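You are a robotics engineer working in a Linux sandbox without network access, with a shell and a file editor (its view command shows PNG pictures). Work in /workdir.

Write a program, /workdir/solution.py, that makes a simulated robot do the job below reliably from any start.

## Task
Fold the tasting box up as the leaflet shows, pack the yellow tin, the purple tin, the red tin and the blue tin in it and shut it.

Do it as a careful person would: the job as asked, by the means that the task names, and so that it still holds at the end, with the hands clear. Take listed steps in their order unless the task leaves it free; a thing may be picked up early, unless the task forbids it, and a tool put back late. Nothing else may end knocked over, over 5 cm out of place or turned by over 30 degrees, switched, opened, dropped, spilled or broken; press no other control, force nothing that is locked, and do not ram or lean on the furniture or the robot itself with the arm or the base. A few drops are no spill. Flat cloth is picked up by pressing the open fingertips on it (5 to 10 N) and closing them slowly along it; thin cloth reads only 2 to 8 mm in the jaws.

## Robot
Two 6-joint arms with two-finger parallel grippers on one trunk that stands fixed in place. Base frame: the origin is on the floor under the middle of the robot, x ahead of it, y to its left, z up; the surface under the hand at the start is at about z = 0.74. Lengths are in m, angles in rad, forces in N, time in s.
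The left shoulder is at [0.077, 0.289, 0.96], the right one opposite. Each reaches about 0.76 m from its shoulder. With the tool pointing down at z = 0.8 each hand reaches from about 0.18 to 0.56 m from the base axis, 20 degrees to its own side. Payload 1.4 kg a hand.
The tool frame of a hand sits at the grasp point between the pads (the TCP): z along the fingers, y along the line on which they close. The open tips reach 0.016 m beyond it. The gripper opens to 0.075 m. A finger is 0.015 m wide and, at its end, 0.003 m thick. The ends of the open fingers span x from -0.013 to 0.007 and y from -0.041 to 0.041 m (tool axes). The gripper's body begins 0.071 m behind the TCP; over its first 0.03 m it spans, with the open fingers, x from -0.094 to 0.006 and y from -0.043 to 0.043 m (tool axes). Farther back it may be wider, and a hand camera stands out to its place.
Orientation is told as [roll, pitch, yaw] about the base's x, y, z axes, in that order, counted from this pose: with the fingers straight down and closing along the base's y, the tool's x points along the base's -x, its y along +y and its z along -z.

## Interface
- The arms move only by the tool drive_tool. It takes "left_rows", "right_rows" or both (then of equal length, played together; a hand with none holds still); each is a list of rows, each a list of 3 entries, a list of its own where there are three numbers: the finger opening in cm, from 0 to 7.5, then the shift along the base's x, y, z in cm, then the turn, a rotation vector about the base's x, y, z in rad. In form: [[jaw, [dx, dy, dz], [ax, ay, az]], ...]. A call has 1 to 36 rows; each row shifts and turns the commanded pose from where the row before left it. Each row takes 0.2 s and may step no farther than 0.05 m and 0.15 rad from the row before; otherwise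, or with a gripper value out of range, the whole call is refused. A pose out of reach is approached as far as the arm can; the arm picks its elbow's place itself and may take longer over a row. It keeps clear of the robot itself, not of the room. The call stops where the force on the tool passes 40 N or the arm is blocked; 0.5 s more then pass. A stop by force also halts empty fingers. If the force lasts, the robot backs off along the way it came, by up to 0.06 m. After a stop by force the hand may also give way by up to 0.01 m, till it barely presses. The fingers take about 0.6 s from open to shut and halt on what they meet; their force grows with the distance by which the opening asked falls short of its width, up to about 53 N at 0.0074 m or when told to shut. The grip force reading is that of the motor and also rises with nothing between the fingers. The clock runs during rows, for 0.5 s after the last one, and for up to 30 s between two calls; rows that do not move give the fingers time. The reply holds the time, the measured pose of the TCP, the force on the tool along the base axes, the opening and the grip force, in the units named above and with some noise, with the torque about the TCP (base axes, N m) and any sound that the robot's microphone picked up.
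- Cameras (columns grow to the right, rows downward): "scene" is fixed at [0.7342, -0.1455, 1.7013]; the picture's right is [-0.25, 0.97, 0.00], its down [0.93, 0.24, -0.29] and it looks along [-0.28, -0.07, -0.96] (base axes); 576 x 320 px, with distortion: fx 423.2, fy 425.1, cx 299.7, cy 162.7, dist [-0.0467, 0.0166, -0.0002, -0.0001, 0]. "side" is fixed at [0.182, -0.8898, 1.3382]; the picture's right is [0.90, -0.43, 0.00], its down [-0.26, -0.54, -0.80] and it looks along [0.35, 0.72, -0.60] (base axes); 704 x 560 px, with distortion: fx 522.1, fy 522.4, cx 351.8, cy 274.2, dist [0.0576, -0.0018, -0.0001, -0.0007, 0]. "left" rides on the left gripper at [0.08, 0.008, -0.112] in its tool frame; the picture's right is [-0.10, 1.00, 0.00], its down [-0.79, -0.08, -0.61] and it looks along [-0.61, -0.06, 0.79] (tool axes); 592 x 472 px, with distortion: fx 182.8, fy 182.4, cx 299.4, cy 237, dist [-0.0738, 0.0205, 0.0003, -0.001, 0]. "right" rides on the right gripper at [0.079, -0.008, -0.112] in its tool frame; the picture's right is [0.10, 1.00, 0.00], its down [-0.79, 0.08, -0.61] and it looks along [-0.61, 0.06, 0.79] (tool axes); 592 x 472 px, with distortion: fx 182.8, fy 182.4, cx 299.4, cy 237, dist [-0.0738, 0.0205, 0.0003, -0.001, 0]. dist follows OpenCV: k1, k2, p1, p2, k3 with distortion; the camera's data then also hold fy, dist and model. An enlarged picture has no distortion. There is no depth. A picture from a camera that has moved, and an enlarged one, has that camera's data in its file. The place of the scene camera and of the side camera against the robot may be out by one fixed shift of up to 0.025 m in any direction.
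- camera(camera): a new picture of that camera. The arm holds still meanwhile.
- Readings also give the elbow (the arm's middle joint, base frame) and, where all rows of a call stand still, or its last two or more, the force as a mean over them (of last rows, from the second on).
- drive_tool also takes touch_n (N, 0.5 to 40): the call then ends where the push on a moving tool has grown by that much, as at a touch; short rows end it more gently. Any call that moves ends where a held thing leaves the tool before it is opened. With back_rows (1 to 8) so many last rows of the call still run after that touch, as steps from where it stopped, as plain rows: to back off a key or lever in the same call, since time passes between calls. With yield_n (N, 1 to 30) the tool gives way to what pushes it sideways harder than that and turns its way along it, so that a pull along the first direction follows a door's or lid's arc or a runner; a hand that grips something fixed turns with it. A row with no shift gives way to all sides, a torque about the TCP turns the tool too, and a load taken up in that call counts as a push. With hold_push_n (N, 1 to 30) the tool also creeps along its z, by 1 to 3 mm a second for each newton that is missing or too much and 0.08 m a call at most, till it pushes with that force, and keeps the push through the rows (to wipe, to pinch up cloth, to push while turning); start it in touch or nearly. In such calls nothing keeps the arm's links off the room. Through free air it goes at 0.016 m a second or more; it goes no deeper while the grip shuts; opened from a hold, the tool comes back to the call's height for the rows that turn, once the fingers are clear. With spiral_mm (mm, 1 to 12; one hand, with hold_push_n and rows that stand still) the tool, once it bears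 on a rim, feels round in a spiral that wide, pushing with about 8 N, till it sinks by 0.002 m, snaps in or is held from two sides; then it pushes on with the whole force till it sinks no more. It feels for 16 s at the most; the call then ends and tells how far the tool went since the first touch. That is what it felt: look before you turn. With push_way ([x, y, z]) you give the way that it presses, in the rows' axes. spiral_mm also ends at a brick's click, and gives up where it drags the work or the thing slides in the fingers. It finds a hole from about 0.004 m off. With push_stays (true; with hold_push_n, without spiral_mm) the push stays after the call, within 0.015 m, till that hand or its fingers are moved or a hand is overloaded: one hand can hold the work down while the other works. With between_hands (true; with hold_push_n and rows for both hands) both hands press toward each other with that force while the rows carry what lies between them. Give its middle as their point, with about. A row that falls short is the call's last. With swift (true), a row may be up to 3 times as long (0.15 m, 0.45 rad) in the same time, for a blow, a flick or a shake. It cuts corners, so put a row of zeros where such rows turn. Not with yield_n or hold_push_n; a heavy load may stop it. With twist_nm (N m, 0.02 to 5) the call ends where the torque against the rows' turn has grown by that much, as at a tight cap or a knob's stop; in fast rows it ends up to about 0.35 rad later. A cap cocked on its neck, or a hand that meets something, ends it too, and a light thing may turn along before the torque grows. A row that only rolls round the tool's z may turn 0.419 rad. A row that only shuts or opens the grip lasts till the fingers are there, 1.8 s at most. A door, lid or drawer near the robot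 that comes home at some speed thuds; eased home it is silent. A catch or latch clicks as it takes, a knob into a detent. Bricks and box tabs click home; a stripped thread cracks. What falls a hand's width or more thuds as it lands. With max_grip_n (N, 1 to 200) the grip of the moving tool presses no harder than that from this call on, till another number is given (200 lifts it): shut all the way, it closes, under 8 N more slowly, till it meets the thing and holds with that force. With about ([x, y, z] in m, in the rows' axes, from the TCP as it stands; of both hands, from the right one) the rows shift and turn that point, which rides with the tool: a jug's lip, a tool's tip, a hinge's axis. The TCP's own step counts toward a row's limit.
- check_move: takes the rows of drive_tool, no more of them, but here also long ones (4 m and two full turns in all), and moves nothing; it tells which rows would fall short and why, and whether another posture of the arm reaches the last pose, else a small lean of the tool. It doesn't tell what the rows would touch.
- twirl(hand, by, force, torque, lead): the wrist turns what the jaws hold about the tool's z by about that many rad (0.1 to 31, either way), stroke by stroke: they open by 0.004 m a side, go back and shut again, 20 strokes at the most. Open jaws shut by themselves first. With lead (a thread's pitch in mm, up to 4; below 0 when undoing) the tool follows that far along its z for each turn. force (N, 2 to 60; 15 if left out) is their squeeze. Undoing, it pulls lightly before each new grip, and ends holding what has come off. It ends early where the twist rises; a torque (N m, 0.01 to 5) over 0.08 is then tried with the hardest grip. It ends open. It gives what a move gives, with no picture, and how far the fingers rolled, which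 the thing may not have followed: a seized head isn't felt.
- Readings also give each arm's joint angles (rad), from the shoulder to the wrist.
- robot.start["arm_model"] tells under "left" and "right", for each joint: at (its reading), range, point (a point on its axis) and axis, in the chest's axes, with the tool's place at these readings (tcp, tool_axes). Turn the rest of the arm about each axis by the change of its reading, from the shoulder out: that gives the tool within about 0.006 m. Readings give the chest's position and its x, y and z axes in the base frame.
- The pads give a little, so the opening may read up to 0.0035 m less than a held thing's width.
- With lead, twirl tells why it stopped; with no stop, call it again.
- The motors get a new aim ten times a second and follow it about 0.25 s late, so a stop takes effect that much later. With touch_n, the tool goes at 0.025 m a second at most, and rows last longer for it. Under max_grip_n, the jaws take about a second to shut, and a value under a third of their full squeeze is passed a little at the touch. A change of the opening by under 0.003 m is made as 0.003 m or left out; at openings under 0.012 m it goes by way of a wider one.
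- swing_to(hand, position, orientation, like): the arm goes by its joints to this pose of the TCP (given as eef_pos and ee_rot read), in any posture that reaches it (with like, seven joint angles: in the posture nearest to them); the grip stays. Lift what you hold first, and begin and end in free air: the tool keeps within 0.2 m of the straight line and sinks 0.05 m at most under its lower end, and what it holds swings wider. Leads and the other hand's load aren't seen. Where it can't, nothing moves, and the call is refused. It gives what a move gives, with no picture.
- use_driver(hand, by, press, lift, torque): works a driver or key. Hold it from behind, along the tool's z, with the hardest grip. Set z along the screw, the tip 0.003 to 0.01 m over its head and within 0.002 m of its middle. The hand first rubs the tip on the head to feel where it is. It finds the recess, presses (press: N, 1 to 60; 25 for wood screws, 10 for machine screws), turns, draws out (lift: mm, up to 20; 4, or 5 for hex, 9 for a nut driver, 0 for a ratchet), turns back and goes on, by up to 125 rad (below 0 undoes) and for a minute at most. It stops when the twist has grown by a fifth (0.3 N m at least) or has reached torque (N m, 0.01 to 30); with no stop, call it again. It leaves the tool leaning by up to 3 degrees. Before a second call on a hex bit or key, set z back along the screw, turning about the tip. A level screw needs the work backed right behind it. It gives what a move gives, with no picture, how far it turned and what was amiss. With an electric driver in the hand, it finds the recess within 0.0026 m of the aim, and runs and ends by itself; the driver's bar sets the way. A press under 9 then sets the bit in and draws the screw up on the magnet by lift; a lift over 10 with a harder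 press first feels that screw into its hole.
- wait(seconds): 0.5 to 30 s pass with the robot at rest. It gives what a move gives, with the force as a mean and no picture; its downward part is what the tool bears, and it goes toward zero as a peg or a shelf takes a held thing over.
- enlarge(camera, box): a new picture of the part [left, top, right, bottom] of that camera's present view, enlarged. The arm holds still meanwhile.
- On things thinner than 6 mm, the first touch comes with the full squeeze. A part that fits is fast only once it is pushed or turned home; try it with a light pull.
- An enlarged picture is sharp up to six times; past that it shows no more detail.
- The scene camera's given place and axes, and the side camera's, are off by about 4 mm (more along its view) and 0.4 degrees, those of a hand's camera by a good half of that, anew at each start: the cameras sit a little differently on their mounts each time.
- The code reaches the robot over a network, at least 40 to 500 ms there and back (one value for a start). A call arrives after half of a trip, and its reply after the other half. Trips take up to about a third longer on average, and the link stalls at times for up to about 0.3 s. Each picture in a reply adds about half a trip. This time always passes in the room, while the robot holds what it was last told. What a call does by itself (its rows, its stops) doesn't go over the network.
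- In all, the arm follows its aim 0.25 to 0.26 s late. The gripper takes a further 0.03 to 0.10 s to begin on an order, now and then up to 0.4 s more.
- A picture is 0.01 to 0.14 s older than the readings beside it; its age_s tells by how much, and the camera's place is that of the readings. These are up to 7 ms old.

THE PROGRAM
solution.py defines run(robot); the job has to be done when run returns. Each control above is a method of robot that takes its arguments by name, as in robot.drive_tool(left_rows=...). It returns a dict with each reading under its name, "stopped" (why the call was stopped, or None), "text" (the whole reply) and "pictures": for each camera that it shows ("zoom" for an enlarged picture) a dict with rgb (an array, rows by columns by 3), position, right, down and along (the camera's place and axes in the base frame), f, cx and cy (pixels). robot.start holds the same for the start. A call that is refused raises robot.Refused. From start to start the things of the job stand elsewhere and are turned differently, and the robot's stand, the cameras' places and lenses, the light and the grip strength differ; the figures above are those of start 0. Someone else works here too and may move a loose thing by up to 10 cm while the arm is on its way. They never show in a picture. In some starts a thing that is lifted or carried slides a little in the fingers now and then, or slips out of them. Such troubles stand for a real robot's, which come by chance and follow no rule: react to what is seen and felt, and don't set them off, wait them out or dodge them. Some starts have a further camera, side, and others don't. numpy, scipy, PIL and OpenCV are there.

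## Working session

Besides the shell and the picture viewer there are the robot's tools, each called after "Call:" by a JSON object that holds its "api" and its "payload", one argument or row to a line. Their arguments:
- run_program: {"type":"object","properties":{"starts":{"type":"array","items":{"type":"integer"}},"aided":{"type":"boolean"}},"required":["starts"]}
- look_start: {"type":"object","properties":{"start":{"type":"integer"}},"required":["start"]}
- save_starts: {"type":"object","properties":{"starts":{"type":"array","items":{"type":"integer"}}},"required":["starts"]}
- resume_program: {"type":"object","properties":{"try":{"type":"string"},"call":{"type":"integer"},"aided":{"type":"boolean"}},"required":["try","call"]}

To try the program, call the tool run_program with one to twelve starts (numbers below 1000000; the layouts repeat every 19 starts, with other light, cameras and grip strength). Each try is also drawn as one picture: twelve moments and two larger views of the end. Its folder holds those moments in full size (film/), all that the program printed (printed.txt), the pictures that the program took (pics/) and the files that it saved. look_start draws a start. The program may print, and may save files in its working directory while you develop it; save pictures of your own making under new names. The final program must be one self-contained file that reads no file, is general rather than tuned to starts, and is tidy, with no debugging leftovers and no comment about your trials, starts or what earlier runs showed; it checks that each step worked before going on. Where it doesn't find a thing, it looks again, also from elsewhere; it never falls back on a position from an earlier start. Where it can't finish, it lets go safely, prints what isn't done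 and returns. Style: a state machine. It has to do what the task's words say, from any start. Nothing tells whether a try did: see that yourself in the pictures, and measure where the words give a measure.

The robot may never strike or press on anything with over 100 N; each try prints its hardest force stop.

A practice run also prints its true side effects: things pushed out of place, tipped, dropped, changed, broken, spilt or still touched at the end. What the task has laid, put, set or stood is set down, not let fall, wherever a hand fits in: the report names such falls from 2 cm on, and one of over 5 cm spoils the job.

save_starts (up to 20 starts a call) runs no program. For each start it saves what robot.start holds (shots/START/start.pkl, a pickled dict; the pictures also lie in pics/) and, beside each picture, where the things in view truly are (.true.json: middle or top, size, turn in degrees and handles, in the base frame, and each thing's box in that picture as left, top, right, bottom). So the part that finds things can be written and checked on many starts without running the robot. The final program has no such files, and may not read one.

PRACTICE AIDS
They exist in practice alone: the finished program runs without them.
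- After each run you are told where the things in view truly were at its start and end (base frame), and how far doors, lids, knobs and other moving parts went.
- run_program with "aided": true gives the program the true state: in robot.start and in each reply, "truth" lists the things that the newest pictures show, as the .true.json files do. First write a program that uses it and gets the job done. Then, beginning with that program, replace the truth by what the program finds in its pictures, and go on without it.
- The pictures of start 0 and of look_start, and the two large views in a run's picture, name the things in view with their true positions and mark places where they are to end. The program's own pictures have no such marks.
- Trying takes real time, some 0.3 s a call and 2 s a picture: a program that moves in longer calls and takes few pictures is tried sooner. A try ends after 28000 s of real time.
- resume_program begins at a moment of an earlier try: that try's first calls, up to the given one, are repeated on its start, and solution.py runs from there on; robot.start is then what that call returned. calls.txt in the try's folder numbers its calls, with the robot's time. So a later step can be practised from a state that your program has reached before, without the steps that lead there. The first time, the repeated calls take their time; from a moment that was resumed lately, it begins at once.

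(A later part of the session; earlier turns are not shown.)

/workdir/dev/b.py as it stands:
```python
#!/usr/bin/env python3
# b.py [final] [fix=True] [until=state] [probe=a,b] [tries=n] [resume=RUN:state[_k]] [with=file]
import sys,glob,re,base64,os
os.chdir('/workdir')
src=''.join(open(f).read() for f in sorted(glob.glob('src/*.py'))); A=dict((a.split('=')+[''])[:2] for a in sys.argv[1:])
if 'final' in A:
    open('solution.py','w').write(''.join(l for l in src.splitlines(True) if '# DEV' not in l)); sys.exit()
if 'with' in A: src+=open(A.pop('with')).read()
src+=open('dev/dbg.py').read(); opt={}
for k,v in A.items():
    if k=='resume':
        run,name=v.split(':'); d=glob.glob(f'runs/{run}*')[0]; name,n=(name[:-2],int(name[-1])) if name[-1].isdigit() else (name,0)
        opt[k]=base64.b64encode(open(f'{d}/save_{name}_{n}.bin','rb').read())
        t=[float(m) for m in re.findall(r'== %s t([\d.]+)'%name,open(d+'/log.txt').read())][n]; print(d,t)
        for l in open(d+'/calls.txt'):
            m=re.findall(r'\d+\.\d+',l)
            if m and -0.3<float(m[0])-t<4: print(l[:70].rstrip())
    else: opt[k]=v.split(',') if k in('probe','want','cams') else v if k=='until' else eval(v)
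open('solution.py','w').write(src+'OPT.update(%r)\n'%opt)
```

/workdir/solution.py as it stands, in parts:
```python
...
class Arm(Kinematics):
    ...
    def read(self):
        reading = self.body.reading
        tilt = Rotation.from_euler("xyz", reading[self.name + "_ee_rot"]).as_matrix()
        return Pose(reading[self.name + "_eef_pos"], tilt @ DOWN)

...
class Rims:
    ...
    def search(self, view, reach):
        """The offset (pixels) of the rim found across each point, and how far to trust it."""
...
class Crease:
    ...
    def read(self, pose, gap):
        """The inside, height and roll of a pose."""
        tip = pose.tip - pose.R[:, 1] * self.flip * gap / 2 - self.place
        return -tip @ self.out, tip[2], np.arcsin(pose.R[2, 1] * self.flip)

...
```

```bash
cd /workdir && cat src/g_hands.py
```

```text
# ---------------------------------------------------------------- getting about, and moving things

RESTS = {"left": Pose([0.27, 0.3, 0.92], DOWN), "right": Pose([0.3, -0.44, 0.92], DOWN)}
TIN_GRIP, FULL_GRIP, NARROW = 31, 200, 0.058
SLIDING = 0.35


class Hands:
    """Moves that all steps use."""

    def __init__(self, robot):
        self.body = Body(robot)
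        self.left, self.right = self.body.arms
        self.eyes, self.berths, self.held = Eyes(self.body), {}, None
        self.tins = self.eyes.tins

    @property
    def box(self):
        return self.eyes.box

    @property
    def table(self):
        return self.eyes.table

    def expect(self, doubt, angles):
        """These creases should now stand at about these angles (degrees; None for where they were)."""
        for name, angle in angles.items():
            self.eyes.belief.expect(name, self.box.folds[name] / DEG if angle is None else angle, doubt)

    def fold(self, name):
        return self.box.folds[name] / DEG

    def lid_angle(self):
        """How far the lid has come up from the table (degrees); at 180 it is shut."""
        return self.fold("back wall") + self.fold("lid")

    def see(self, arm, leeway=0.025, rival=None):
        """Looks at the box from above and with a hand's camera; it has to be where it was."""
        before = self.box
        if not (self.eyes.look(["zoom", arm.name], rival=rival) or self.eyes.look(["scene"])):
            raise Trouble("the box is not in sight")
        self.eyes.follow_tins()
        shift, yaw = before.distance(self.box)
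        if shift > leeway or yaw > 8 * leeway:
            raise Trouble("the box has moved")

    def clearance(self, arm, pose, jaw, above=0.0):
        """The least distance from an arm at a pose to all else, without its parts that are lower than above."""
        balls, other = arm.balls(pose, jaw), self.body.other(arm)
        balls = balls[balls[:, 2] - balls[:, 3] > TABLE + above] if above else balls
        least = min(gap_between(balls, other.balls(other.aim, other.jaw)), gap_to_tins(balls, self.tins.values()),
                    0.02 * arm.ease(pose, jaw) + 0.015, (balls[:, 2] - balls[:, 3]).min() - TABLE)
        return min(least, self.box.gap(balls), self.table.gap(balls).min()) if self.table else least

    def room(self, arm, poses, jaw):
        """How freely an arm takes some poses, with regard to the robot and the leaflet; ample from 1 on."""
        return min(arm.room(poses, jaw), *(self.table.gap(arm.balls(pose, jaw)).min() / 0.012 for pose in poses))

    def travel(self, arm, aim, jaw=None):
        """Queues the clearest of some ways to aim."""
        jaw = arm.jaw if jaw is None else jaw

        def way(lift):
            stops = [arm.aim] + [arm.eased(pose.shifted(lift * Z)) for pose in (arm.aim, aim) if lift] + [aim]
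            return [pose for start, end in zip(stops, stops[1:]) for pose in arm.joint_path(start, end)]

        best = (np.inf, way(0))
        for lift in (0, 0.03, 0.06, 0.1, 0.15):
            if best[0] > lift / 10 and all(arm.margin(arm.eased(pose.shifted(lift * Z))) > 0 for pose in (arm.aim, aim)):
                poses = way(lift)
                cost = lift / 10 + sum(max(0, 1 - self.clearance(arm, pose, jaw) / 0.02) ** 2 for pose in poses[:-1])
                best = min(best, (cost, poses), key=lambda pair: pair[0])
        arm.follow(best[1], jaw).afloat = True
        if arm.astray:
            arm.go(max_grip_n=FULL_GRIP)
        return arm

    def hover(self, arm, jaw=None):
        """Takes a hand over its end of the box."""
        self.travel(arm, fingertips(self.box, arm, (130 * arm.side, 0, 118), 13), jaw).go(max_grip_n=FULL_GRIP)

    def rest(self, arm):
        if max(arm.aim.distance(RESTS[arm.name])) > 0.01:
            self.travel(arm, RESTS[arm.name], OPEN).go(max_grip_n=FULL_GRIP)

    @staticmethod
    def land(arm, pose, press, point=TIP * Z):
        arm.to(pose, speed=0.016).to(push=-press * Z, point=point).go()

    @staticmethod
    def lift_off(arm):
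        arm.to(push=0).to(arm.aim.back(0.02)).rise(0.06).go()

    def hold_down(self, arm, stage, press):
        pose = fingertips(self.box, arm, *HOLDS[stage])
        self.travel(arm, pose.shifted(0.09 * Z), 0).go(max_grip_n=FULL_GRIP)
        arm.to(pose.shifted(0.009 * Z), speed=0.08).go()
        self.land(arm, pose, press)
        miss = arm.now.tip - arm.aim.tip
        if miss[2] > 0.015:
            raise Trouble("the %s hand met something over the base" % arm.name)
        arm.by(miss * [0.5, 0.5, 0])

    def let_go(self):
        """Sets down what is held, and takes both hands off the work."""
        for arm in self.body.arms:
            arm.relax()
        if self.held is not None:
            self.set_down()
        for arm in (self.right, self.left):
            try:
                arm.to(jaw=min(OPEN, arm.gap + 0.012), rows=4)
                if self.clearance(arm, arm.aim, arm.jaw) < 0.02:
                    away = np.clip(0.025 - gap_to_trunk(arm.hand(arm.aim, arm.jaw)), 0, 0.02) * X
                    arm.to(arm.eased(arm.aim.back(0.06).shifted(away)), speed=0.06)
                arm.go(max_grip_n=FULL_GRIP)
                self.rest(arm)
            except Trouble:
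                arm.relax()

    # ------------------------------------------------------------ tins

    def holds_tin(self):
        return 0.028 < self.left.gap < 0.054 and self.left.grip > 8

    def bear(self, aim):
        """Queues the way by the joints to aim, raised wherever the tin or the hand would hang lower than at its ends."""
        left, up = self.left, self.left.aim.R[2]

        def lowest(pose):
            balls, upright = left.hand(pose, left.gap), min(1, pose.R[2] @ up)
            return min((balls[:, 2] - balls[:, 3]).min(), pose.back(0.009).tip[2] - 0.02 * upright - TIN_RADIUS * np.sqrt(1 - upright ** 2))

        floor = min(lowest(left.aim), lowest(aim))
        return left.follow(pose.shifted(max(0, floor - lowest(pose)) * Z) for pose in left.joint_path(left.aim, aim))

    def set_down(self):
        """Takes the tin in the left hand back to where it stood."""
        left, over, self.held = self.left, self.held, None
        try:
            if self.holds_tin():
                left.rise(max(0, over.tip[2] - left.aim.tip[2]))
                self.bear(over).by(-0.06 * Z, speed=0.05)
                left.by(-0.012 * Z, speed=0.016).to(push=-3 * Z).go(carrying=True)
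        except Trouble:
            pass
        left.relax()

    def tin_yaw(self, colour, place, lean, jaw):
        """The merit and the yaw of the best hold round a tin at a place."""
        others = [each for name, each in self.tins.items() if name != colour]
        best = (-np.inf, 0.0)
        for yaw in np.array(sorted(range(-110, 111, 10), key=abs)) * DEG:
            pose, cost = tin_hold(self.left, place, yaw, lean), 0.05 * abs(yaw)
            merit = min(1, self.left.ease(pose, jaw), self.left.ease(pose.shifted(0.072 * Z), jaw)) if 1 - cost > best[0] else -np.inf
            if merit - cost > max(best[0], -1):
                balls = self.left.balls(pose, jaw)
                merit = min(merit, (self.table.gap(balls).min() - 0.005) / 0.012, gap_to_tins(balls, others) / 0.012,
                            self.box.gap(balls) / 0.011, ((balls[:, 2] - balls[:, 3]).min() - TABLE) / 0.008)
            best = max(best, (merit - cost, yaw))
        return best

    def plan_carry(self, colour, goal):
        """The merit of the best way to take a tin to a goal, with the hand's lean and its first and last yaw."""
        best = (-np.inf, 0.0, 0.0, 0.0)
        for lean in np.array(sorted(range(-30, 51, 5), key=abs)) * DEG:
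            cost = 0.3 * abs(lean)
            if 1 - cost > best[0]:
                there, last = self.tin_yaw(colour, goal, lean, NARROW)
                if there - cost > best[0]:
                    here, first = self.tin_yaw(colour, self.tins[colour], lean, 0.07)
                    best = max(best, (min(here, there) - cost, lean, first, last))
        return best

    def seek_tins(self, colours):
        """Looks for tins, from one place after another."""
        missing = set(colours)
        for place in (None, (0.3, 0.25), (0.42, 0.16), (0.34, 0.02), (0.24, 0.36), (0.46, 0.3), (0.36, -0.1)):
            if place:
                self.travel(self.left, self.left.eased(Pose([*place, 0.92], DOWN)), OPEN).go(max_grip_n=FULL_GRIP)
            for camera in ("scene", "left") if place else ("scene",):
                missing -= set(self.eyes.spot_tins(self.eyes.view(camera), missing))
                if not missing:
                    return
        raise Trouble("the %s tin is not in sight" % min(missing))

    def sight_tin(self, colour, grasp):
        """Looks at a tin from just over it and, as the trunk may hide it there, from farther out; tells whether it was seen."""
        left, farther = self.left, grasp.shifted(0.07 * (X + Z))
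        self.travel(left, grasp.shifted(0.072 * Z), OPEN).to(grasp.shifted(0.04 * Z)).stay(0.4).go(max_grip_n=FULL_GRIP)
        if self.eyes.spot_tins(self.eyes.view("left"), [colour], 0.4):
            return True
        if self.clearance(left, farther, OPEN) < 0.01:
            return False
        left.to(grasp.shifted(0.072 * Z)).to(farther).stay(0.4).go()
        seen = self.eyes.spot_tins(self.eyes.view("left"), [colour], 0.4)
        left.to(grasp.shifted(0.072 * Z)).to(grasp.shifted(0.04 * Z)).go()
        return bool(seen)

    def pick(self, colour, goal):
        """Takes a tin up; gives the hand's lean, its yaw at the goal, and how much higher it holds the tin than meant."""
        left = self.left
        for _ in range(4):
            if colour not in self.tins:
                self.seek_tins([colour])
            planned = self.tins[colour]
            merit, lean, first, last = self.plan_carry(colour, goal)
            if merit < -0.6:
                raise Trouble("the %s tin is out of reach" % colour)
            if not self.sight_tin(colour, tin_hold(left, planned, first, lean)):
                del self.tins[colour]
            elif np.linalg.norm(self.tins[colour] - planned) < 0.022:
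                grasp = tin_hold(left, self.tins[colour], first, lean)
                left.to(grasp.shifted(0.035 * Z), rows=2).to(grasp, jaw=0.07, speed=0.05).go()
                if (left.now.tip - grasp.tip)[2] < 0.009:
                    left.clamp(TIN_GRIP)
                    if self.holds_tin():
                        self.held = left.aim.shifted(0.072 * Z)
                        del self.tins[colour]
                        return lean, last, (left.now.tip - grasp.tip)[2]
                left.stay(0.6, jaw=OPEN).by(0.04 * Z)
            left.rise(0.03).go(max_grip_n=FULL_GRIP)
        raise Trouble("the %s tin could not be gripped" % colour)

    def carry(self, colour, goal):
        """Takes a tin to the place that goal gives, high enough to pass over the other tins and the walls."""
        left, packing = self.left, self.box.holds(goal())
        height = 0.048 if max(self.box.folds.values()) < 30 * DEG else 0.072
        lean, yaw, higher = self.pick(colour, goal())

        def over(rise):
            return tin_hold(left, goal(), yaw, lean).shifted((higher + rise) * Z)

        left.by(height * Z, speed=0.08)
        self.bear(over(height - 0.003))
        for _ in range(3):
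            left.stay(0.4).go(carrying=True)
            if packing and self.holds_tin():
                self.see(left, 0.03)
            left.to(over(height - 0.008), rows=2).to(over(0.009), speed=0.05).to(over(0), speed=0.016).to(push=-3 * Z)
            left.go(carrying=True)
            if not self.holds_tin():
                raise Trouble("the %s tin slipped" % colour)
            if (left.now.tip - left.aim.tip)[2] < 0.016:
                self.held, self.tins[colour] = None, goal()
                left.to(push=0, jaw=NARROW, rows=3).by(0.072 * Z, speed=0.07).go(max_grip_n=FULL_GRIP)
                self.eyes.spot_tins(self.eyes.view("left"), [colour], 0.8)
                return
            self.eyes.belief.moved(0.005)
            left.to(push=0).to(over(height - 0.003), speed=0.06)
        left.go(carrying=True)
        raise Trouble("something is in the way of the %s tin" % colour)

    def needed_room(self, stage):
        """Balls over all that the box and the left hand will sweep from a stage on."""
        stages = STAGES[STAGES.index(stage):]
        stops = [self.box] + [self.box.place(*self.berths[each]) for each in stages]
        balls = [self.left.balls(pose, gap) for each, box in zip(stages, stops[1:])
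                 for arm, gap, ways in stage_poses(self.body, box, each) if arm is self.left for way in ways for pose in way]
        for start, end in zip(stops, stops[1:]):
            for box in (start.toward(end, share) for share in np.linspace(0, 1, 2 + int(start.distance(end)[0] / 0.02))[1:]):
                outline = box.rims()
                balls += [np.pad(np.vstack([outline, (outline + box.centre) / 2]) * [1, 1, 0] + TABLE * Z, ((0, 0), (0, 1))),
                          self.left.balls(fingertips(box, self.left, (130, 0, 3), 25), 0)]
        return np.vstack(balls)

    def park(self, colour, needed):
        """Sets a tin down on the table where it is not in the way and can be taken again."""
        places = square_grid(0.2, 0.0125) + [0.41, 0.25, TABLE]
        reach = np.linalg.norm((places - self.left.root)[:, :2], axis=1)
        spare = [self.table.margin(places) - 0.045, self.table.gap(np.pad(places, ((0, 0), (0, 1)))) - 0.065, 0.58 - reach, reach - 0.19,
                 [gap_to_tins(needed, [place]) - 0.024 for place in places],
                 [self.box.gap(np.array([[*place, TIN_RADIUS]])) - 0.02 for place in places]]
        spare += [np.linalg.norm(places - each, axis=1) - 0.075 for name, each in self.tins.items() if name != colour]
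        costs = 0.15 * np.linalg.norm(places - self.tins[colour], axis=1) - np.minimum(np.min(spare, axis=0), 0.012) * 4
        best = (-np.inf, None)
        for _ in range(8):
            index = costs.argmin()
            if costs[index] < 0.12 and best[0] < 0.4:
                best = max(best, (self.plan_carry(colour, places[index])[0], index))
                costs[np.linalg.norm(places - places[index], axis=1) < 0.03] = np.inf
        if best[0] < -0.6:
            return False
        self.carry(colour, lambda: places[best[1]])
        return True

    def clear_tins(self, stage):
        """Parks the tins that are in the way of a stage or the later ones."""
        for _ in range(8):
            if len(self.tins) < len(TINS):
                self.seek_tins(set(TINS) - set(self.tins))
            needed = self.needed_room(stage)
            gaps = sorted((gap_to_tins(needed, [place]), colour) for colour, place in self.tins.items())
            if gaps[0][0] > 0.008:
                return
            self.rest(self.right)
            if not any(self.park(colour, needed) for gap, colour in gaps if gap <= 0.008):
                break
        raise Trouble("there is no room for the tins")

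    # ------------------------------------------------------------ the box as a whole

    def drag_track(self, arm, goal, spots):
        """The merit and the poses of the best fingertip track along which a hand can draw the box to a goal."""
        boxes, best = [self.box.toward(goal, share) for share in np.linspace(0, 1, 9)], (-np.inf, None)
        for rank, (u, v, lean) in enumerate((u, v, lean) for v in (0, -45) for lean in (10, 25, 40) for u in spots):
            track = [Pose.of_tip(box.at(u, v, 3), leaning(boxes[4], arm, lean)) for box in boxes]
            merit = min(1, arm.room([track[0].shifted(0.05 * Z)] + track[::4]), self.clearance(arm, track[0], 0, 0.015) / 0.01,
                        self.table.margin(np.array([track[0].tip, track[-1].tip])).min() / 0.02) - 0.02 * rank
            best = max(best, (merit, track), key=lambda pair: pair[0])
        return best

    def drag(self, goal):
        """Draws the box over the table under the fingertips of both hands, or of the right one where the left falls short."""
        left, right, press = self.left, self.right, 8
        self.travel(left, RESTS["left"].shifted(-0.08 * Y), 0).go(max_grip_n=FULL_GRIP)
        tracks = {right: self.drag_track(right, goal, (-170, -115, -230, -45))[1]}
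        self.travel(right, tracks[right][0].shifted(0.07 * Z), 0).go(max_grip_n=FULL_GRIP)
        spots = (35,) if self.fold("front wall") > 20 else (115, 50) if self.fold("inner wall") > 5 else (115, 150, 50)
        merit, track = self.drag_track(left, goal, spots)
        if merit > 0.1:
            tracks[left] = track
            self.travel(left, track[0].shifted(0.07 * Z)).go()
        else:
            goal = goal.place(*goal.centre[:2], self.box.yaw)
            tracks[right] = self.drag_track(right, goal, (-45, -115, 0))[1]
        for arm, track in tracks.items():
            arm.to(track[0].shifted(0.07 * Z)).to(track[0].shifted(0.01 * Z), speed=0.08)
        self.body.go()
        for arm, track in tracks.items():
            arm.to(track[0], speed=0.016).to(push=-press * Z)
        self.body.go()
        rows = int(max(track[0].distance(track[1])[0] for track in tracks.values()) / 0.012) + 1
        for arm, track in tracks.items():
            miss, way = (arm.now.tip - track[0].tip) * [1, 1, 0], track[-1].tip - track[-2].tip
            pull = SLIDING * press * way / (np.linalg.norm(way) + 0.5 * MM)
            for pose in track[1:]:
                arm.to(pose.shifted(miss), push=pull - press * Z, rows=rows, speed=np.inf)
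        self.eyes.belief.moved(0.008, 3 * DEG, (*goal.centre[:2], goal.yaw))
        self.body.go()
        for _ in range(2):
            for arm in tracks:
                arm.to(push=arm.push + arm.shortfall(2) * [1, 1, 0], rows=3)
            self.body.go()
        for arm in tracks:
            arm.to(arm.now, push=-2 * Z, rows=3).to(push=0).rise(0.1)
        self.body.go()
        self.see(left if left in tracks else right, np.inf)

    def bring_back(self):
        """Draws a tray that has been pushed away from the left arm back to where it was folded."""
        for _ in range(3):
            goal = self.box.place(*self.berths["front wall"])
            if np.linalg.norm(self.box.centre - self.left.root) > np.linalg.norm(goal.centre - self.left.root) + 0.03:
                self.drag(goal)

    def make_room(self, stage):
        """Brings the box to its berth for a stage, with the tins out of the way."""
        for attempt in range(5):
            self.clear_tins(stage)
            goal = self.box.place(*self.berths[stage])
            (shift, yaw), ease = self.box.distance(goal), stage_ease(self.body, self.table, self.box, stage)
            enough = min(0.6, stage_ease(self.body, self.table, goal, stage) - 0.2) - 0.15 * attempt
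            if shift < 0.005 and yaw < 1.5 * DEG or ease > enough and shift < 0.016 + 0.003 * attempt and yaw < (4 + attempt) * DEG:
                return
            self.drag(goal)
        raise Trouble("the box could not be brought within reach")
```

```bash
cd /workdir && python3 dev/b.py final && wc solution.py && python3 - <<'EOF'
import ast,re,collections
s=open('/workdir/solution.py').read(); t=ast.parse(s)
defs=[n.name for n in ast.walk(t) if isinstance(n,(ast.FunctionDef,ast.ClassDef))]
for n in t.body:
    if isinstance(n,ast.Assign):
        defs+=[x.id for tg in n.targets for x in ast.walk(tg) if isinstance(x,ast.Name)]
print([d for d in defs if len(re.findall(r'\b%s\b'%d,s))<2 and not d.startswith('__')])
print([l for l in s.splitlines() if re.search(r'\b(open\(|pickle|truth|DEV|log\()',l)])
print(max(map(len,s.splitlines())))
EOF
head -30 solution.py; python3 -m pyflakes solution.py 2>&1 | head; cp solution.py dev/keep/final_b.py
```

```text
  2395  15037 124645 solution.py
['survey', 'right_side', 'left_side', 'back_ears', 'front_ears', 'front_wall', 'pack']
['        self.light = np.log(self.rgb.mean(axis=2) + 8)', '            known[key] = sum(witness.score(folded) for witness in witnesses) - PRIOR * np.log(1 + ((angles - old) / spread) ** 2).sum()']
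147
"""Folds the tasting box, packs the four tins in it and shuts it."""
import contextlib
import copy
import enum
import re

import cv2
import numpy as np
from scipy.optimize import least_squares
from scipy.spatial.transform import Rotation

X, Y, Z = np.eye(3)
MM = 0.001
DEG = np.pi / 180
TABLE = 0.74
DOWN = np.diag([-1.0, 1.0, -1.0])


class Trouble(Exception):
    """A step did not work."""


def turn(vector):
    return cv2.Rodrigues(np.asarray(vector, float))[0]


def turn_of(matrix):
    return Rotation.from_matrix(matrix).as_rotvec()
python3.13: No module named pyflakes
```

Call:
{"api": "run_program", "payload": {
  "starts": [120,121,122,123,124,125,126,127,128,129,130,131]
}}

```text
start 120: the program ran to its end; ended at 849 s after 379 calls; force stops 0; side effects: none; picture: runs/091_start120/film.png
truly, at the start (base frame, m): tasting box middle [0.491, -0.192, 0.741], turned 174.0 degrees; tin middle [0.417, 0.178, 0.756], turned -164.0 degrees; tasting box inside top [0.491, -0.194, 0.743], turned 174.0 degrees; tin middle [0.601, 0.094, 0.756], turned -10.0 degrees; tin middle [0.538, 0.246, 0.756], turned -106.0 degrees; tin middle [0.446, 0.102, 0.756], turned -104.0 degrees; tasting box right front ear middle [0.396, -0.075, 0.741], turned to -0.0 degrees (shut 90.0, open 0.0); tasting box right side middle [0.385, -0.181, 0.741], turned to -0.0 degrees (shut 90.0, open 0.0); tasting box front wall middle [0.502, -0.086, 0.741], turned to -0.0 degrees (shut 90.0, open 0.0); tasting box wall top middle [0.505, -0.058, 0.741], turned to -0.0 degrees (shut 90.0, open 0.0); tasting box right back ear middle [0.374, -0.287, 0.741], turned to 0.0 degrees (shut 90.0, open 0.0); tasting box inner wall middle [0.508, -0.03, 0.741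], turned to 0.0 degrees (shut 90.0, open 0.0); tasting box back wall middle [0.48, -0.299, 0.741], turned to -0.0 degrees (shut 90.0, open 0.0); tasting box left front ear middle [0.608, -0.096, 0.741], turned to -0.0 degrees (shut 90.0, open 0.0); tasting box right lid wing middle [0.374, -0.393, 0.741], turned to 0.0 degrees (shut 90.0, open 0.0); tasting box left side middle [0.597, -0.203, 0.741], turned to -0.0 degrees (shut 90.0, open 0.0)
truly, at the end (base frame, m): tasting box middle [0.4, 0.095, 0.741], turned 172.0 degrees; tin middle [0.424, 0.061, 0.759], turned 177.0 degrees; tasting box inside top [0.4, 0.093, 0.743], turned 172.0 degrees; tin middle [0.365, 0.067, 0.759], turned 39.0 degrees; tin middle [0.37, 0.128, 0.759], turned 156.0 degrees; tasting box right front ear middle [0.359, 0.18, 0.767], turned to 89.6 degrees (shut 90.0, open 0.0); tasting box wall top middle [0.411, 0.173, 0.791], turned to 94.1 degrees (shut 90.0, open 0.0); tasting box front wall middle [0.412, 0.176, 0.767], turned to 89.5 degrees (shut 90.0, open 0.0); tasting box inner wall middle [0.411, 0.169, 0.766], turned to 85.1 degrees (shut 90.0, open 0.0); tasting box lid flap middle [0.41, 0.164, 0.764], turned to 84.8 degrees (shut 90.0, open 0.0); tasting box right side middle [0.319, 0.106, 0.767], turned to 89.8 degrees (shut 90.0, open 0.0); tasting box right lid wing middle [0.323, 0.101, 0.769], turned to 88.7 degrees (shut 90.0, open 0.0); tasting box left front ear middle [0.463, 0.165, 0.767], turned to 89.6 degrees (shut 90.0, open 0.0); tasting box lid middle [0.399, 0.088, 0.788], turned to 94.9 degrees (shut 90.0, open 0.0); tasting box right back ear middle [0.336, 0.025, 0.767], turned to 89.4 degrees (shut 90.0, open 0.0); tasting box left lid wing middle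 [0.476, 0.079, 0.769], turned to 88.8 degrees (shut 90.0, open 0.0)
truly, parts that move: tasting box right front ear turns from 90 (shut) to 0 (open) degrees: -0 at the start, -75.9 to 146.3 on the way, 89.6 at the end; tasting box right side turns from 90 (shut) to 0 (open) degrees: -0 at the start, -0 to 160.2 on the way, 89.8 at the end; tasting box front wall turns from 90 (shut) to 0 (open) degrees: -0 at the start, -0 to 90.6 on the way, 89.5 at the end; tasting box wall top turns from 90 (shut) to 0 (open) degrees: -0 at the start, -0 to 97.3 on the way, 94.1 at the end; tasting box right back ear turns from 90 (shut) to 0 (open) degrees: 0 at the start, -75.9 to 145.5 on the way, 89.4 at the end; tasting box inner wall turns from 90 (shut) to 0 (open) degrees: 0 at the start, 0 to 108.7 on the way, 85.1 at the end; tasting box back wall turns from 90 (shut) to 0 (open) degrees: -0 at the start, -0.1 to 90.5 on the way, 87.6 at the end; tasting box left front ear turns from 90 (shut) to 0 (open) degrees: -0 at the start, -62.3 to 136.6 on the way, 89.6 at the end
The box is folded, packed and shut.

start 121: the program ran to its end; ended at 845 s after 424 calls; force stops 0; side effects: none; picture: runs/091_start121/film.png
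truly, at the start (base frame, m): tasting box middle [0.398, -0.071, 0.741], turned 160.0 degrees; tin middle [0.63, 0.221, 0.756], turned 114.0 degrees; tasting box inside top [0.397, -0.073, 0.743], turned 160.0 degrees; tin middle [0.432, 0.213, 0.756], turned -101.0 degrees; tin middle [0.398, 0.382, 0.756], turned 32.0 degrees; tin middle [0.54, 0.317, 0.756], turned -173.0 degrees; tasting box right side middle [0.297, -0.035, 0.741], turned to -0.0 degrees (shut 90.0, open 0.0); tasting box right front ear middle [0.334, 0.066, 0.741], turned to -0.0 degrees (shut 90.0, open 0.0); tasting box right back ear middle [0.261, -0.134, 0.741], turned to 0.0 degrees (shut 90.0, open 0.0); tasting box front wall middle [0.434, 0.029, 0.741], turned to -0.0 degrees (shut 90.0, open 0.0); tasting box wall top middle [0.444, 0.056, 0.741], turned to -0.0 degrees (shut 90.0, open 0.0); tasting box back wall middle [0.361, -0.171, 0.741], turned to -0.0 degrees (shut 90.0, open 0.0); tasting box inner wall middle [0.453, 0.082, 0.741], turned to -0.0 degrees (shut 90.0, open 0.0); tasting box right lid wing middle [0.235, -0.237, 0.741], turned to 0.0 degrees (shut 90.0, open 0.0); tasting box left side middle [0.498, -0.107, 0.741], turned to -0.0 degrees (shut 90.0, open 0.0); tasting box left front ear middle [0.534, -0.006, 0.741], turned to -0.0 degrees (shut 90.0, open 0.0)
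truly, at the end (base frame, m): tasting box middle [0.409, 0.072, 0.741], turned 168.0 degrees; tin middle [0.431, 0.036, 0.759], turned 76.0 degrees; tasting box inside top [0.409, 0.07, 0.743], turned 168.0 degrees; tin middle [0.444, 0.094, 0.759], turned 55.0 degrees; tin middle [0.384, 0.106, 0.759], turned 127.0 degrees; tasting box right front ear middle [0.373, 0.159, 0.767], turned to 89.6 degrees (shut 90.0, open 0.0); tasting box wall top middle [0.425, 0.149, 0.791], turned to 92.8 degrees (shut 90.0, open 0.0); tasting box front wall middle [0.425, 0.152, 0.767], turned to 89.4 degrees (shut 90.0, open 0.0); tasting box inner wall middle [0.424, 0.145, 0.767], turned to 86.4 degrees (shut 90.0, open 0.0); tasting box right side middle [0.329, 0.088, 0.767], turned to 89.8 degrees (shut 90.0, open 0.0); tasting box lid flap middle [0.423, 0.14, 0.764], turned to 84.8 degrees (shut 90.0, open 0.0); tasting box right lid wing middle [0.332, 0.083, 0.769], turned to 88.3 degrees (shut 90.0, open 0.0); tasting box lid middle [0.407, 0.065, 0.788], turned to 94.9 degrees (shut 90.0, open 0.0); tasting box left front ear middle [0.476, 0.138, 0.767], turned to 89.6 degrees (shut 90.0, open 0.0); tasting box right back ear middle [0.341, 0.005, 0.767], turned to 89.4 degrees (shut 90.0, open 0.0); tasting box left lid wing middle [0.484, 0.051, 0.769], turned to 88.6 degrees (shut 90.0, open 0.0)
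truly, parts that move: tasting box right side turns from 90 (shut) to 0 (open) degrees: -0 at the start, -0 to 159.7 on the way, 89.8 at the end; tasting box right front ear turns from 90 (shut) to 0 (open) degrees: -0 at the start, -74.2 to 145.8 on the way, 89.6 at the end; tasting box right back ear turns from 90 (shut) to 0 (open) degrees: 0 at the start, -74.2 to 145.9 on the way, 89.4 at the end; tasting box front wall turns from 90 (shut) to 0 (open) degrees: -0 at the start, -0 to 90.6 on the way, 89.4 at the end; tasting box wall top turns from 90 (shut) to 0 (open) degrees: -0 at the start, -0.1 to 97.1 on the way, 92.8 at the end; tasting box back wall turns from 90 (shut) to 0 (open) degrees: -0 at the start, -0.2 to 90.5 on the way, 87.6 at the end; tasting box inner wall turns from 90 (shut) to 0 (open) degrees: -0 at the start, -0.1 to 110.1 on the way, 86.4 at the end; tasting box right lid wing turns from 90 (shut) to 0 (open) degrees: 0 at the start, 0 to 154.4 on the way, 88.3 at the end
The box is folded, packed and shut.

start 122: the program ran to its end; ended at 837 s after 400 calls; force stops 0; side effects: none; picture: runs/091_start122/film.png
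truly, at the start (base frame, m): tasting box middle [0.496, -0.222, 0.741], turned 164.0 degrees; tin middle [0.383, 0.092, 0.756], turned -69.0 degrees; tasting box inside top [0.496, -0.224, 0.743], turned 164.0 degrees; tin middle [0.372, 0.196, 0.756], turned -14.0 degrees; tin middle [0.468, 0.054, 0.756], turned -77.0 degrees; tin middle [0.576, 0.051, 0.756], turned 11.0 degrees; tasting box right side middle [0.394, -0.194, 0.741], turned to -0.0 degrees (shut 90.0, open 0.0); tasting box right front ear middle [0.423, -0.09, 0.741], turned to -0.0 degrees (shut 90.0, open 0.0); tasting box right back ear middle [0.365, -0.296, 0.741], turned to 0.0 degrees (shut 90.0, open 0.0); tasting box inner wall middle [0.54, -0.065, 0.741], turned to 0.0 degrees (shut 90.0, open 0.0); tasting box wall top middle [0.533, -0.092, 0.741], turned to -0.0 degrees (shut 90.0, open 0.0); tasting box front wall middle [0.525, -0.119, 0.741], turned to -0.0 degrees (shut 90.0, open 0.0); tasting box back wall middle [0.467, -0.325, 0.741], turned to -0.0 degrees (shut 90.0, open 0.0); tasting box right lid wing middle [0.347, -0.4, 0.741], turned to 0.0 degrees (shut 90.0, open 0.0)
truly, at the end (base frame, m): tasting box middle [0.386, 0.098, 0.741], turned 175.0 degrees; tin middle [0.414, 0.062, 0.759], turned -79.0 degrees; tasting box inside top [0.386, 0.096, 0.743], turned 175.0 degrees; tin middle [0.353, 0.069, 0.759], turned 17.0 degrees; tin middle [0.418, 0.124, 0.759], turned 171.0 degrees; tin middle [0.357, 0.128, 0.759], turned -18.0 degrees; tasting box right front ear middle [0.341, 0.181, 0.767], turned to 89.6 degrees (shut 90.0, open 0.0); tasting box wall top middle [0.393, 0.176, 0.791], turned to 93.1 degrees (shut 90.0, open 0.0); tasting box front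 wall middle [0.394, 0.179, 0.767], turned to 89.4 degrees (shut 90.0, open 0.0); tasting box inner wall middle [0.393, 0.172, 0.766], turned to 86.0 degrees (shut 90.0, open 0.0); tasting box lid flap middle [0.393, 0.168, 0.764], turned to 84.8 degrees (shut 90.0, open 0.0); tasting box right side middle [0.305, 0.105, 0.767], turned to 89.8 degrees (shut 90.0, open 0.0); tasting box right lid wing middle [0.309, 0.1, 0.769], turned to 88.2 degrees (shut 90.0, open 0.0); tasting box left front ear middle [0.445, 0.171, 0.767], turned to 89.6 degrees (shut 90.0, open 0.0); tasting box lid middle [0.386, 0.091, 0.788], turned to 94.9 degrees (shut 90.0, open 0.0); tasting box right back ear middle [0.326, 0.024, 0.767], turned to 89.4 degrees (shut 90.0, open 0.0)
truly, parts that move: tasting box right side turns from 90 (shut) to 0 (open) degrees: -0 at the start, -0 to 160.3 on the way, 89.8 at the end; tasting box right front ear turns from 90 (shut) to 0 (open) degrees: -0 at the start, -76.1 to 146.1 on the way, 89.6 at the end; tasting box right back ear turns from 90 (shut) to 0 (open) degrees: 0 at the start, -76.1 to 145.8 on the way, 89.4 at the end; tasting box inner wall turns from 90 (shut) to 0 (open) degrees: 0 at the start, -0.1 to 110 on the way, 86 at the end; tasting box wall top turns from 90 (shut) to 0 (open) degrees: -0 at the start, -0 to 97.7 on the way, 93.1 at the end; tasting box front wall turns from 90 (shut) to 0 (open) degrees: -0 at the start, -0.1 to 90.6 on the way, 89.4 at the end; tasting box back wall turns from 90 (shut) to 0 (open) degrees: -0 at the start, -0.6 to 90.5 on the way, 87.6 at the end; tasting box right lid wing turns from 90 (shut) to 0 (open) degrees: 0 at the start, 0 to 154.4 on the way, 88.2 at the end
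The box is folded, packed and shut.

start 123: the program ran to its end; ended at 809 s after 380 calls; force stops 0; side effects: none; picture: runs/091_start123/film.png
truly, at the start (base frame, m): tasting box middle [0.397, -0.226, 0.741], turned -172.0 degrees; tin middle [0.258, 0.032, 0.756], turned -129.0 degrees; tasting box inside top [0.397, -0.228, 0.743], turned -172.0 degrees; tin middle [0.343, 0.039, 0.756], turned 63.0 degrees; tin middle [0.519, 0.003, 0.756], turned -89.0 degrees; tin middle [0.436, 0.039, 0.756], turned -77.0 degrees; tasting box right side middle [0.291, -0.241, 0.741], turned to -0.0 degrees (shut 90.0, open 0.0); tasting box right front ear middle [0.277, -0.135, 0.741], turned to -0.0 degrees (shut 90.0, open 0.0); tasting box right back ear middle [0.306, -0.346, 0.741], turned to 0.0 degrees (shut 90.0, open 0.0); tasting box front wall middle [0.382, -0.121, 0.741], turned to -0.0 degrees (shut 90.0, open 0.0); tasting box back wall middle [0.412, -0.332, 0.741], turned to -0.0 degrees (shut 90.0, open 0.0); tasting box wall top middle [0.378, -0.093, 0.741], turned to -0.0 degrees (shut 90.0, open 0.0); tasting box inner wall middle [0.374, -0.065, 0.741], turned to 0.0 degrees (shut 90.0, open 0.0); tasting box left side middle [0.503, -0.212, 0.741], turned to -0.0 degrees (shut 90.0, open 0.0); tasting box left front ear middle [0.488, -0.105, 0.741], turned to -0.0 degrees (shut 90.0, open 0.0); tasting box left back ear middle [0.517, -0.317, 0.741], turned to 0.0 degrees (shut 90.0, open 0.0)
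truly, at the end (base frame, m): tasting box middle [0.415, 0.079, 0.741], turned 169.0 degrees; tin middle [0.439, 0.042, 0.759], turned -85.0 degrees; tasting box inside top [0.415, 0.077, 0.743], turned 169.0 degrees; tin middle [0.377, 0.054, 0.759], turned 109.0 degrees; tin middle [0.45, 0.1, 0.759], turned 177.0 degrees; tin middle [0.386, 0.112, 0.759], turned 177.0 degrees; tasting box right front ear middle [0.379, 0.166, 0.767], turned to 89.6 degrees (shut 90.0, open 0.0); tasting box wall top middle [0.431, 0.156, 0.791], turned to 93.0 degrees (shut 90.0, open 0.0); tasting box front wall middle [0.431, 0.159, 0.767], turned to 89.4 degrees (shut 90.0, open 0.0); tasting box inner wall middle [0.43, 0.152, 0.766], turned to 86.2 degrees (shut 90.0, open 0.0); tasting box right side middle [0.335, 0.095, 0.767], turned to 89.8 degrees (shut 90.0, open 0.0); tasting box lid flap middle [0.429, 0.148, 0.764], turned to 84.8 degrees (shut 90.0, open 0.0); tasting box right lid wing middle [0.338, 0.09, 0.769], turned to 88.5 degrees (shut 90.0, open 0.0); tasting box lid middle [0.414, 0.072, 0.788], turned to 94.9 degrees (shut 90.0, open 0.0); tasting box left front ear middle [0.482, 0.145, 0.767], turned to 89.6 degrees (shut 90.0, open 0.0); tasting box right back ear middle [0.347, 0.013, 0.767], turned to 89.4 degrees (shut 90.0, open 0.0)
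truly, parts that move: tasting box right side turns from 90 (shut) to 0 (open) degrees: -0 at the start, -0 to 158.5 on the way, 89.8 at the end; tasting box right front ear turns from 90 (shut) to 0 (open) degrees: -0 at the start, -70.3 to 146.6 on the way, 89.6 at the end; tasting box right back ear turns from 90 (shut) to 0 (open) degrees: 0 at the start, -70.2 to 145.9 on the way, 89.4 at the end; tasting box front wall turns from 90 (shut) to 0 (open) degrees: -0 at the start, -0 to 90.6 on the way, 89.4 at the end; tasting box back wall turns from 90 (shut) to 0 (open) degrees: -0 at the start, -0.4 to 90.5 on the way, 87.6 at the end; tasting box wall top turns from 90 (shut) to 0 (open) degrees: -0 at the start, -0.2 to 97.3 on the way, 93 at the end; tasting box inner wall turns from 90 (shut) to 0 (open) degrees: 0 at the start, -0.2 to 109.7 on the way, 86.2 at the end; tasting box left side turns from 90 (shut) to 0 (open) degrees: -0 at the start, -0 to 156 on the way, 89.8 at the end
The box is folded, packed and shut.

start 124: the program ran to its end; ended at 962 s after 427 calls; force stops 0; side effects: none; picture: runs/091_start124/film.png
truly, at the start (base frame, m): tasting box middle [0.327, -0.184, 0.741], turned -177.0 degrees; tin middle [0.552, -0.017, 0.756], turned 121.0 degrees; tasting box inside top [0.327, -0.186, 0.743], turned -177.0 degrees; tin middle [0.399, 0.101, 0.756], turned 126.0 degrees; tin middle [0.483, 0.221, 0.756], turned 147.0 degrees; tin middle [0.438, 0.015, 0.756], turned -96.0 degrees; tasting box inner wall middle [0.318, -0.021, 0.741], turned to 0.0 degrees (shut 90.0, open 0.0); tasting box wall top middle [0.32, -0.049, 0.741], turned to -0.0 degrees (shut 90.0, open 0.0); tasting box front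 wall middle [0.321, -0.078, 0.741], turned to -0.0 degrees (shut 90.0, open 0.0); tasting box left front ear middle [0.428, -0.071, 0.741], turned to -0.0 degrees (shut 90.0, open 0.0); tasting box right side middle [0.221, -0.19, 0.741], turned to -0.0 degrees (shut 90.0, open 0.0); tasting box right front ear middle [0.215, -0.083, 0.741], turned to -0.0 degrees (shut 90.0, open 0.0); tasting box left side middle [0.434, -0.178, 0.741], turned to -0.0 degrees (shut 90.0, open 0.0); tasting box back wall middle [0.333, -0.291, 0.741], turned to -0.0 degrees (shut 90.0, open 0.0); tasting box right back ear middle [0.227, -0.296, 0.741], turned to 0.0 degrees (shut 90.0, open 0.0); tasting box left back ear middle [0.439, -0.284, 0.741], turned to 0.0 degrees (shut 90.0, open 0.0)
truly, at the end (base frame, m): tasting box middle [0.387, 0.093, 0.741], turned 172.0 degrees; tin middle [0.409, 0.063, 0.759], turned 107.0 degrees; tasting box inside top [0.387, 0.092, 0.743], turned 172.0 degrees; tin middle [0.352, 0.069, 0.759], turned -174.0 degrees; tin middle [0.421, 0.118, 0.759], turned 76.0 degrees; tin middle [0.359, 0.123, 0.759], turned -117.0 degrees; tasting box wall top middle [0.397, 0.171, 0.791], turned to 92.6 degrees (shut 90.0, open 0.0); tasting box front wall middle [0.398, 0.174, 0.767], turned to 89.4 degrees (shut 90.0, open 0.0); tasting box inner wall middle [0.397, 0.167, 0.767], turned to 86.5 degrees (shut 90.0, open 0.0); tasting box lid flap middle [0.396, 0.163, 0.764], turned to 84.8 degrees (shut 90.0, open 0.0); tasting box right side middle [0.306, 0.104, 0.767], turned to 89.8 degrees (shut 90.0, open 0.0); tasting box right lid wing middle [0.309, 0.099, 0.769], turned to 88.5 degrees (shut 90.0, open 0.0); tasting box left front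 ear middle [0.449, 0.164, 0.767], turned to 89.6 degrees (shut 90.0, open 0.0); tasting box lid middle [0.386, 0.086, 0.788], turned to 94.9 degrees (shut 90.0, open 0.0); tasting box right back ear middle [0.323, 0.023, 0.767], turned to 89.4 degrees (shut 90.0, open 0.0); tasting box left lid wing middle [0.463, 0.078, 0.769], turned to 89.3 degrees (shut 90.0, open 0.0)
truly, parts that move: tasting box inner wall turns from 90 (shut) to 0 (open) degrees: 0 at the start, -0.3 to 110 on the way, 86.5 at the end; tasting box wall top turns from 90 (shut) to 0 (open) degrees: -0 at the start, -0.1 to 98 on the way, 92.6 at the end; tasting box front wall turns from 90 (shut) to 0 (open) degrees: -0 at the start, -0.1 to 90.6 on the way, 89.4 at the end; tasting box left front ear turns from 90 (shut) to 0 (open) degrees: -0 at the start, -76.1 to 143 on the way, 89.6 at the end; tasting box right side turns from 90 (shut) to 0 (open) degrees: -0 at the start, -0 to 159.3 on the way, 89.8 at the end; tasting box right front ear turns from 90 (shut) to 0 (open) degrees: -0 at the start, -72.8 to 145.6 on the way, 89.6 at the end; tasting box left side turns from 90 (shut) to 0 (open) degrees: -0 at the start, -0 to 160.2 on the way, 89.8 at the end; tasting box back wall turns from 90 (shut) to 0 (open) degrees: -0 at the start, -0.2 to 90.5 on the way, 87.6 at the end
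The box is folded, packed and shut.

start 125: the program ran to its end; ended at 785 s after 369 calls; force stops 0; side effects: none; picture: runs/091_start125/film.png
truly, at the start (base frame, m): tasting box middle [0.383, 0.035, 0.741], turned -145.0 degrees; tin middle [0.298, 0.361, 0.756], turned 149.0 degrees; tasting box inside top [0.384, 0.034, 0.743], turned -145.0 degrees; tin middle [0.373, 0.318, 0.756], turned -4.0 degrees; tin middle [0.58, 0.211, 0.756], turned 4.0 degrees; tin middle [0.441, 0.394, 0.756], turned -117.0 degrees; tasting box right side middle [0.295, -0.025, 0.741], turned to -0.0 degrees (shut 90.0, open 0.0); tasting box right front ear middle [0.234, 0.064, 0.741], turned to -0.0 degrees (shut 90.0, open 0.0); tasting box inner wall middle [0.29, 0.17, 0.741], turned to 0.0 degrees (shut 90.0, open 0.0); tasting box wall top middle [0.306, 0.147, 0.741], turned to -0.0 degrees (shut 90.0, open 0.0); tasting box front wall middle [0.322, 0.123, 0.741], turned to -0.0 degrees (shut 90.0, open 0.0); tasting box right back ear middle [0.355, -0.112, 0.741], turned to 0.0 degrees (shut 90.0, open 0.0); tasting box left front ear middle [0.41, 0.184, 0.741], turned to -0.0 degrees (shut 90.0, open 0.0); tasting box back wall middle [0.443, -0.052, 0.741], turned to -0.0 degrees (shut 90.0, open 0.0); tasting box left side middle [0.471, 0.096, 0.741], turned to -0.0 degrees (shut 90.0, open 0.0); tasting box right lid wing middle [0.424, -0.193, 0.741], turned to 0.0 degrees (shut 90.0, open 0.0)
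truly, at the end (base frame, m): tasting box middle [0.39, 0.075, 0.741], turned 173.0 degrees; tin middle [0.418, 0.04, 0.759], turned 46.0 degrees; tasting box inside top [0.39, 0.073, 0.743], turned 173.0 degrees; tin middle [0.354, 0.048, 0.759], turned 7.0 degrees; tin middle [0.427, 0.098, 0.759], turned -72.0 degrees; tin middle [0.362, 0.108, 0.759], turned 163.0 degrees; tasting box right front ear middle [0.348, 0.159, 0.767], turned to 89.6 degrees (shut 90.0, open 0.0); tasting box wall top middle [0.4, 0.153, 0.791], turned to 92.7 degrees (shut 90.0, open 0.0); tasting box front wall middle [0.4, 0.156, 0.767], turned to 89.4 degrees (shut 90.0, open 0.0); tasting box inner wall middle [0.399, 0.149, 0.767], turned to 86.5 degrees (shut 90.0, open 0.0); tasting box lid flap middle [0.399, 0.144, 0.764], turned to 84.8 degrees (shut 90.0, open 0.0); tasting box right side middle [0.309, 0.085, 0.767], turned to 89.8 degrees (shut 90.0, open 0.0); tasting box right lid wing middle [0.312, 0.08, 0.769], turned to 88.2 degrees (shut 90.0, open 0.0); tasting box left front ear middle [0.452, 0.146, 0.767], turned to 89.6 degrees (shut 90.0, open 0.0); tasting box lid middle [0.389, 0.068, 0.788], turned to 94.9 degrees (shut 90.0, open 0.0); tasting box right back ear middle [0.327, 0.004, 0.767], turned to 89.4 degrees (shut 90.0, open 0.0)
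truly, parts that move: tasting box right side turns from 90 (shut) to 0 (open) degrees: -0 at the start, -0 to 158.7 on the way, 89.8 at the end; tasting box right front ear turns from 90 (shut) to 0 (open) degrees: -0 at the start, -71 to 146.5 on the way, 89.6 at the end; tasting box inner wall turns from 90 (shut) to 0 (open) degrees: 0 at the start, 0 to 109.8 on the way, 86.5 at the end; tasting box wall top turns from 90 (shut) to 0 (open) degrees: -0 at the start, -0 to 97.2 on the way, 92.7 at the end; tasting box front wall turns from 90 (shut) to 0 (open) degrees: -0 at the start, -0 to 90.6 on the way, 89.4 at the end; tasting box right back ear turns from 90 (shut) to 0 (open) degrees: 0 at the start, -71 to 145.7 on the way, 89.4 at the end; tasting box left front ear turns from 90 (shut) to 0 (open) degrees: -0 at the start, -56.7 to 140 on the way, 89.6 at the end; tasting box back wall turns from 90 (shut) to 0 (open) degrees: -0 at the start, -0.2 to 90.5 on the way, 87.6 at the end
The box is folded, packed and shut.

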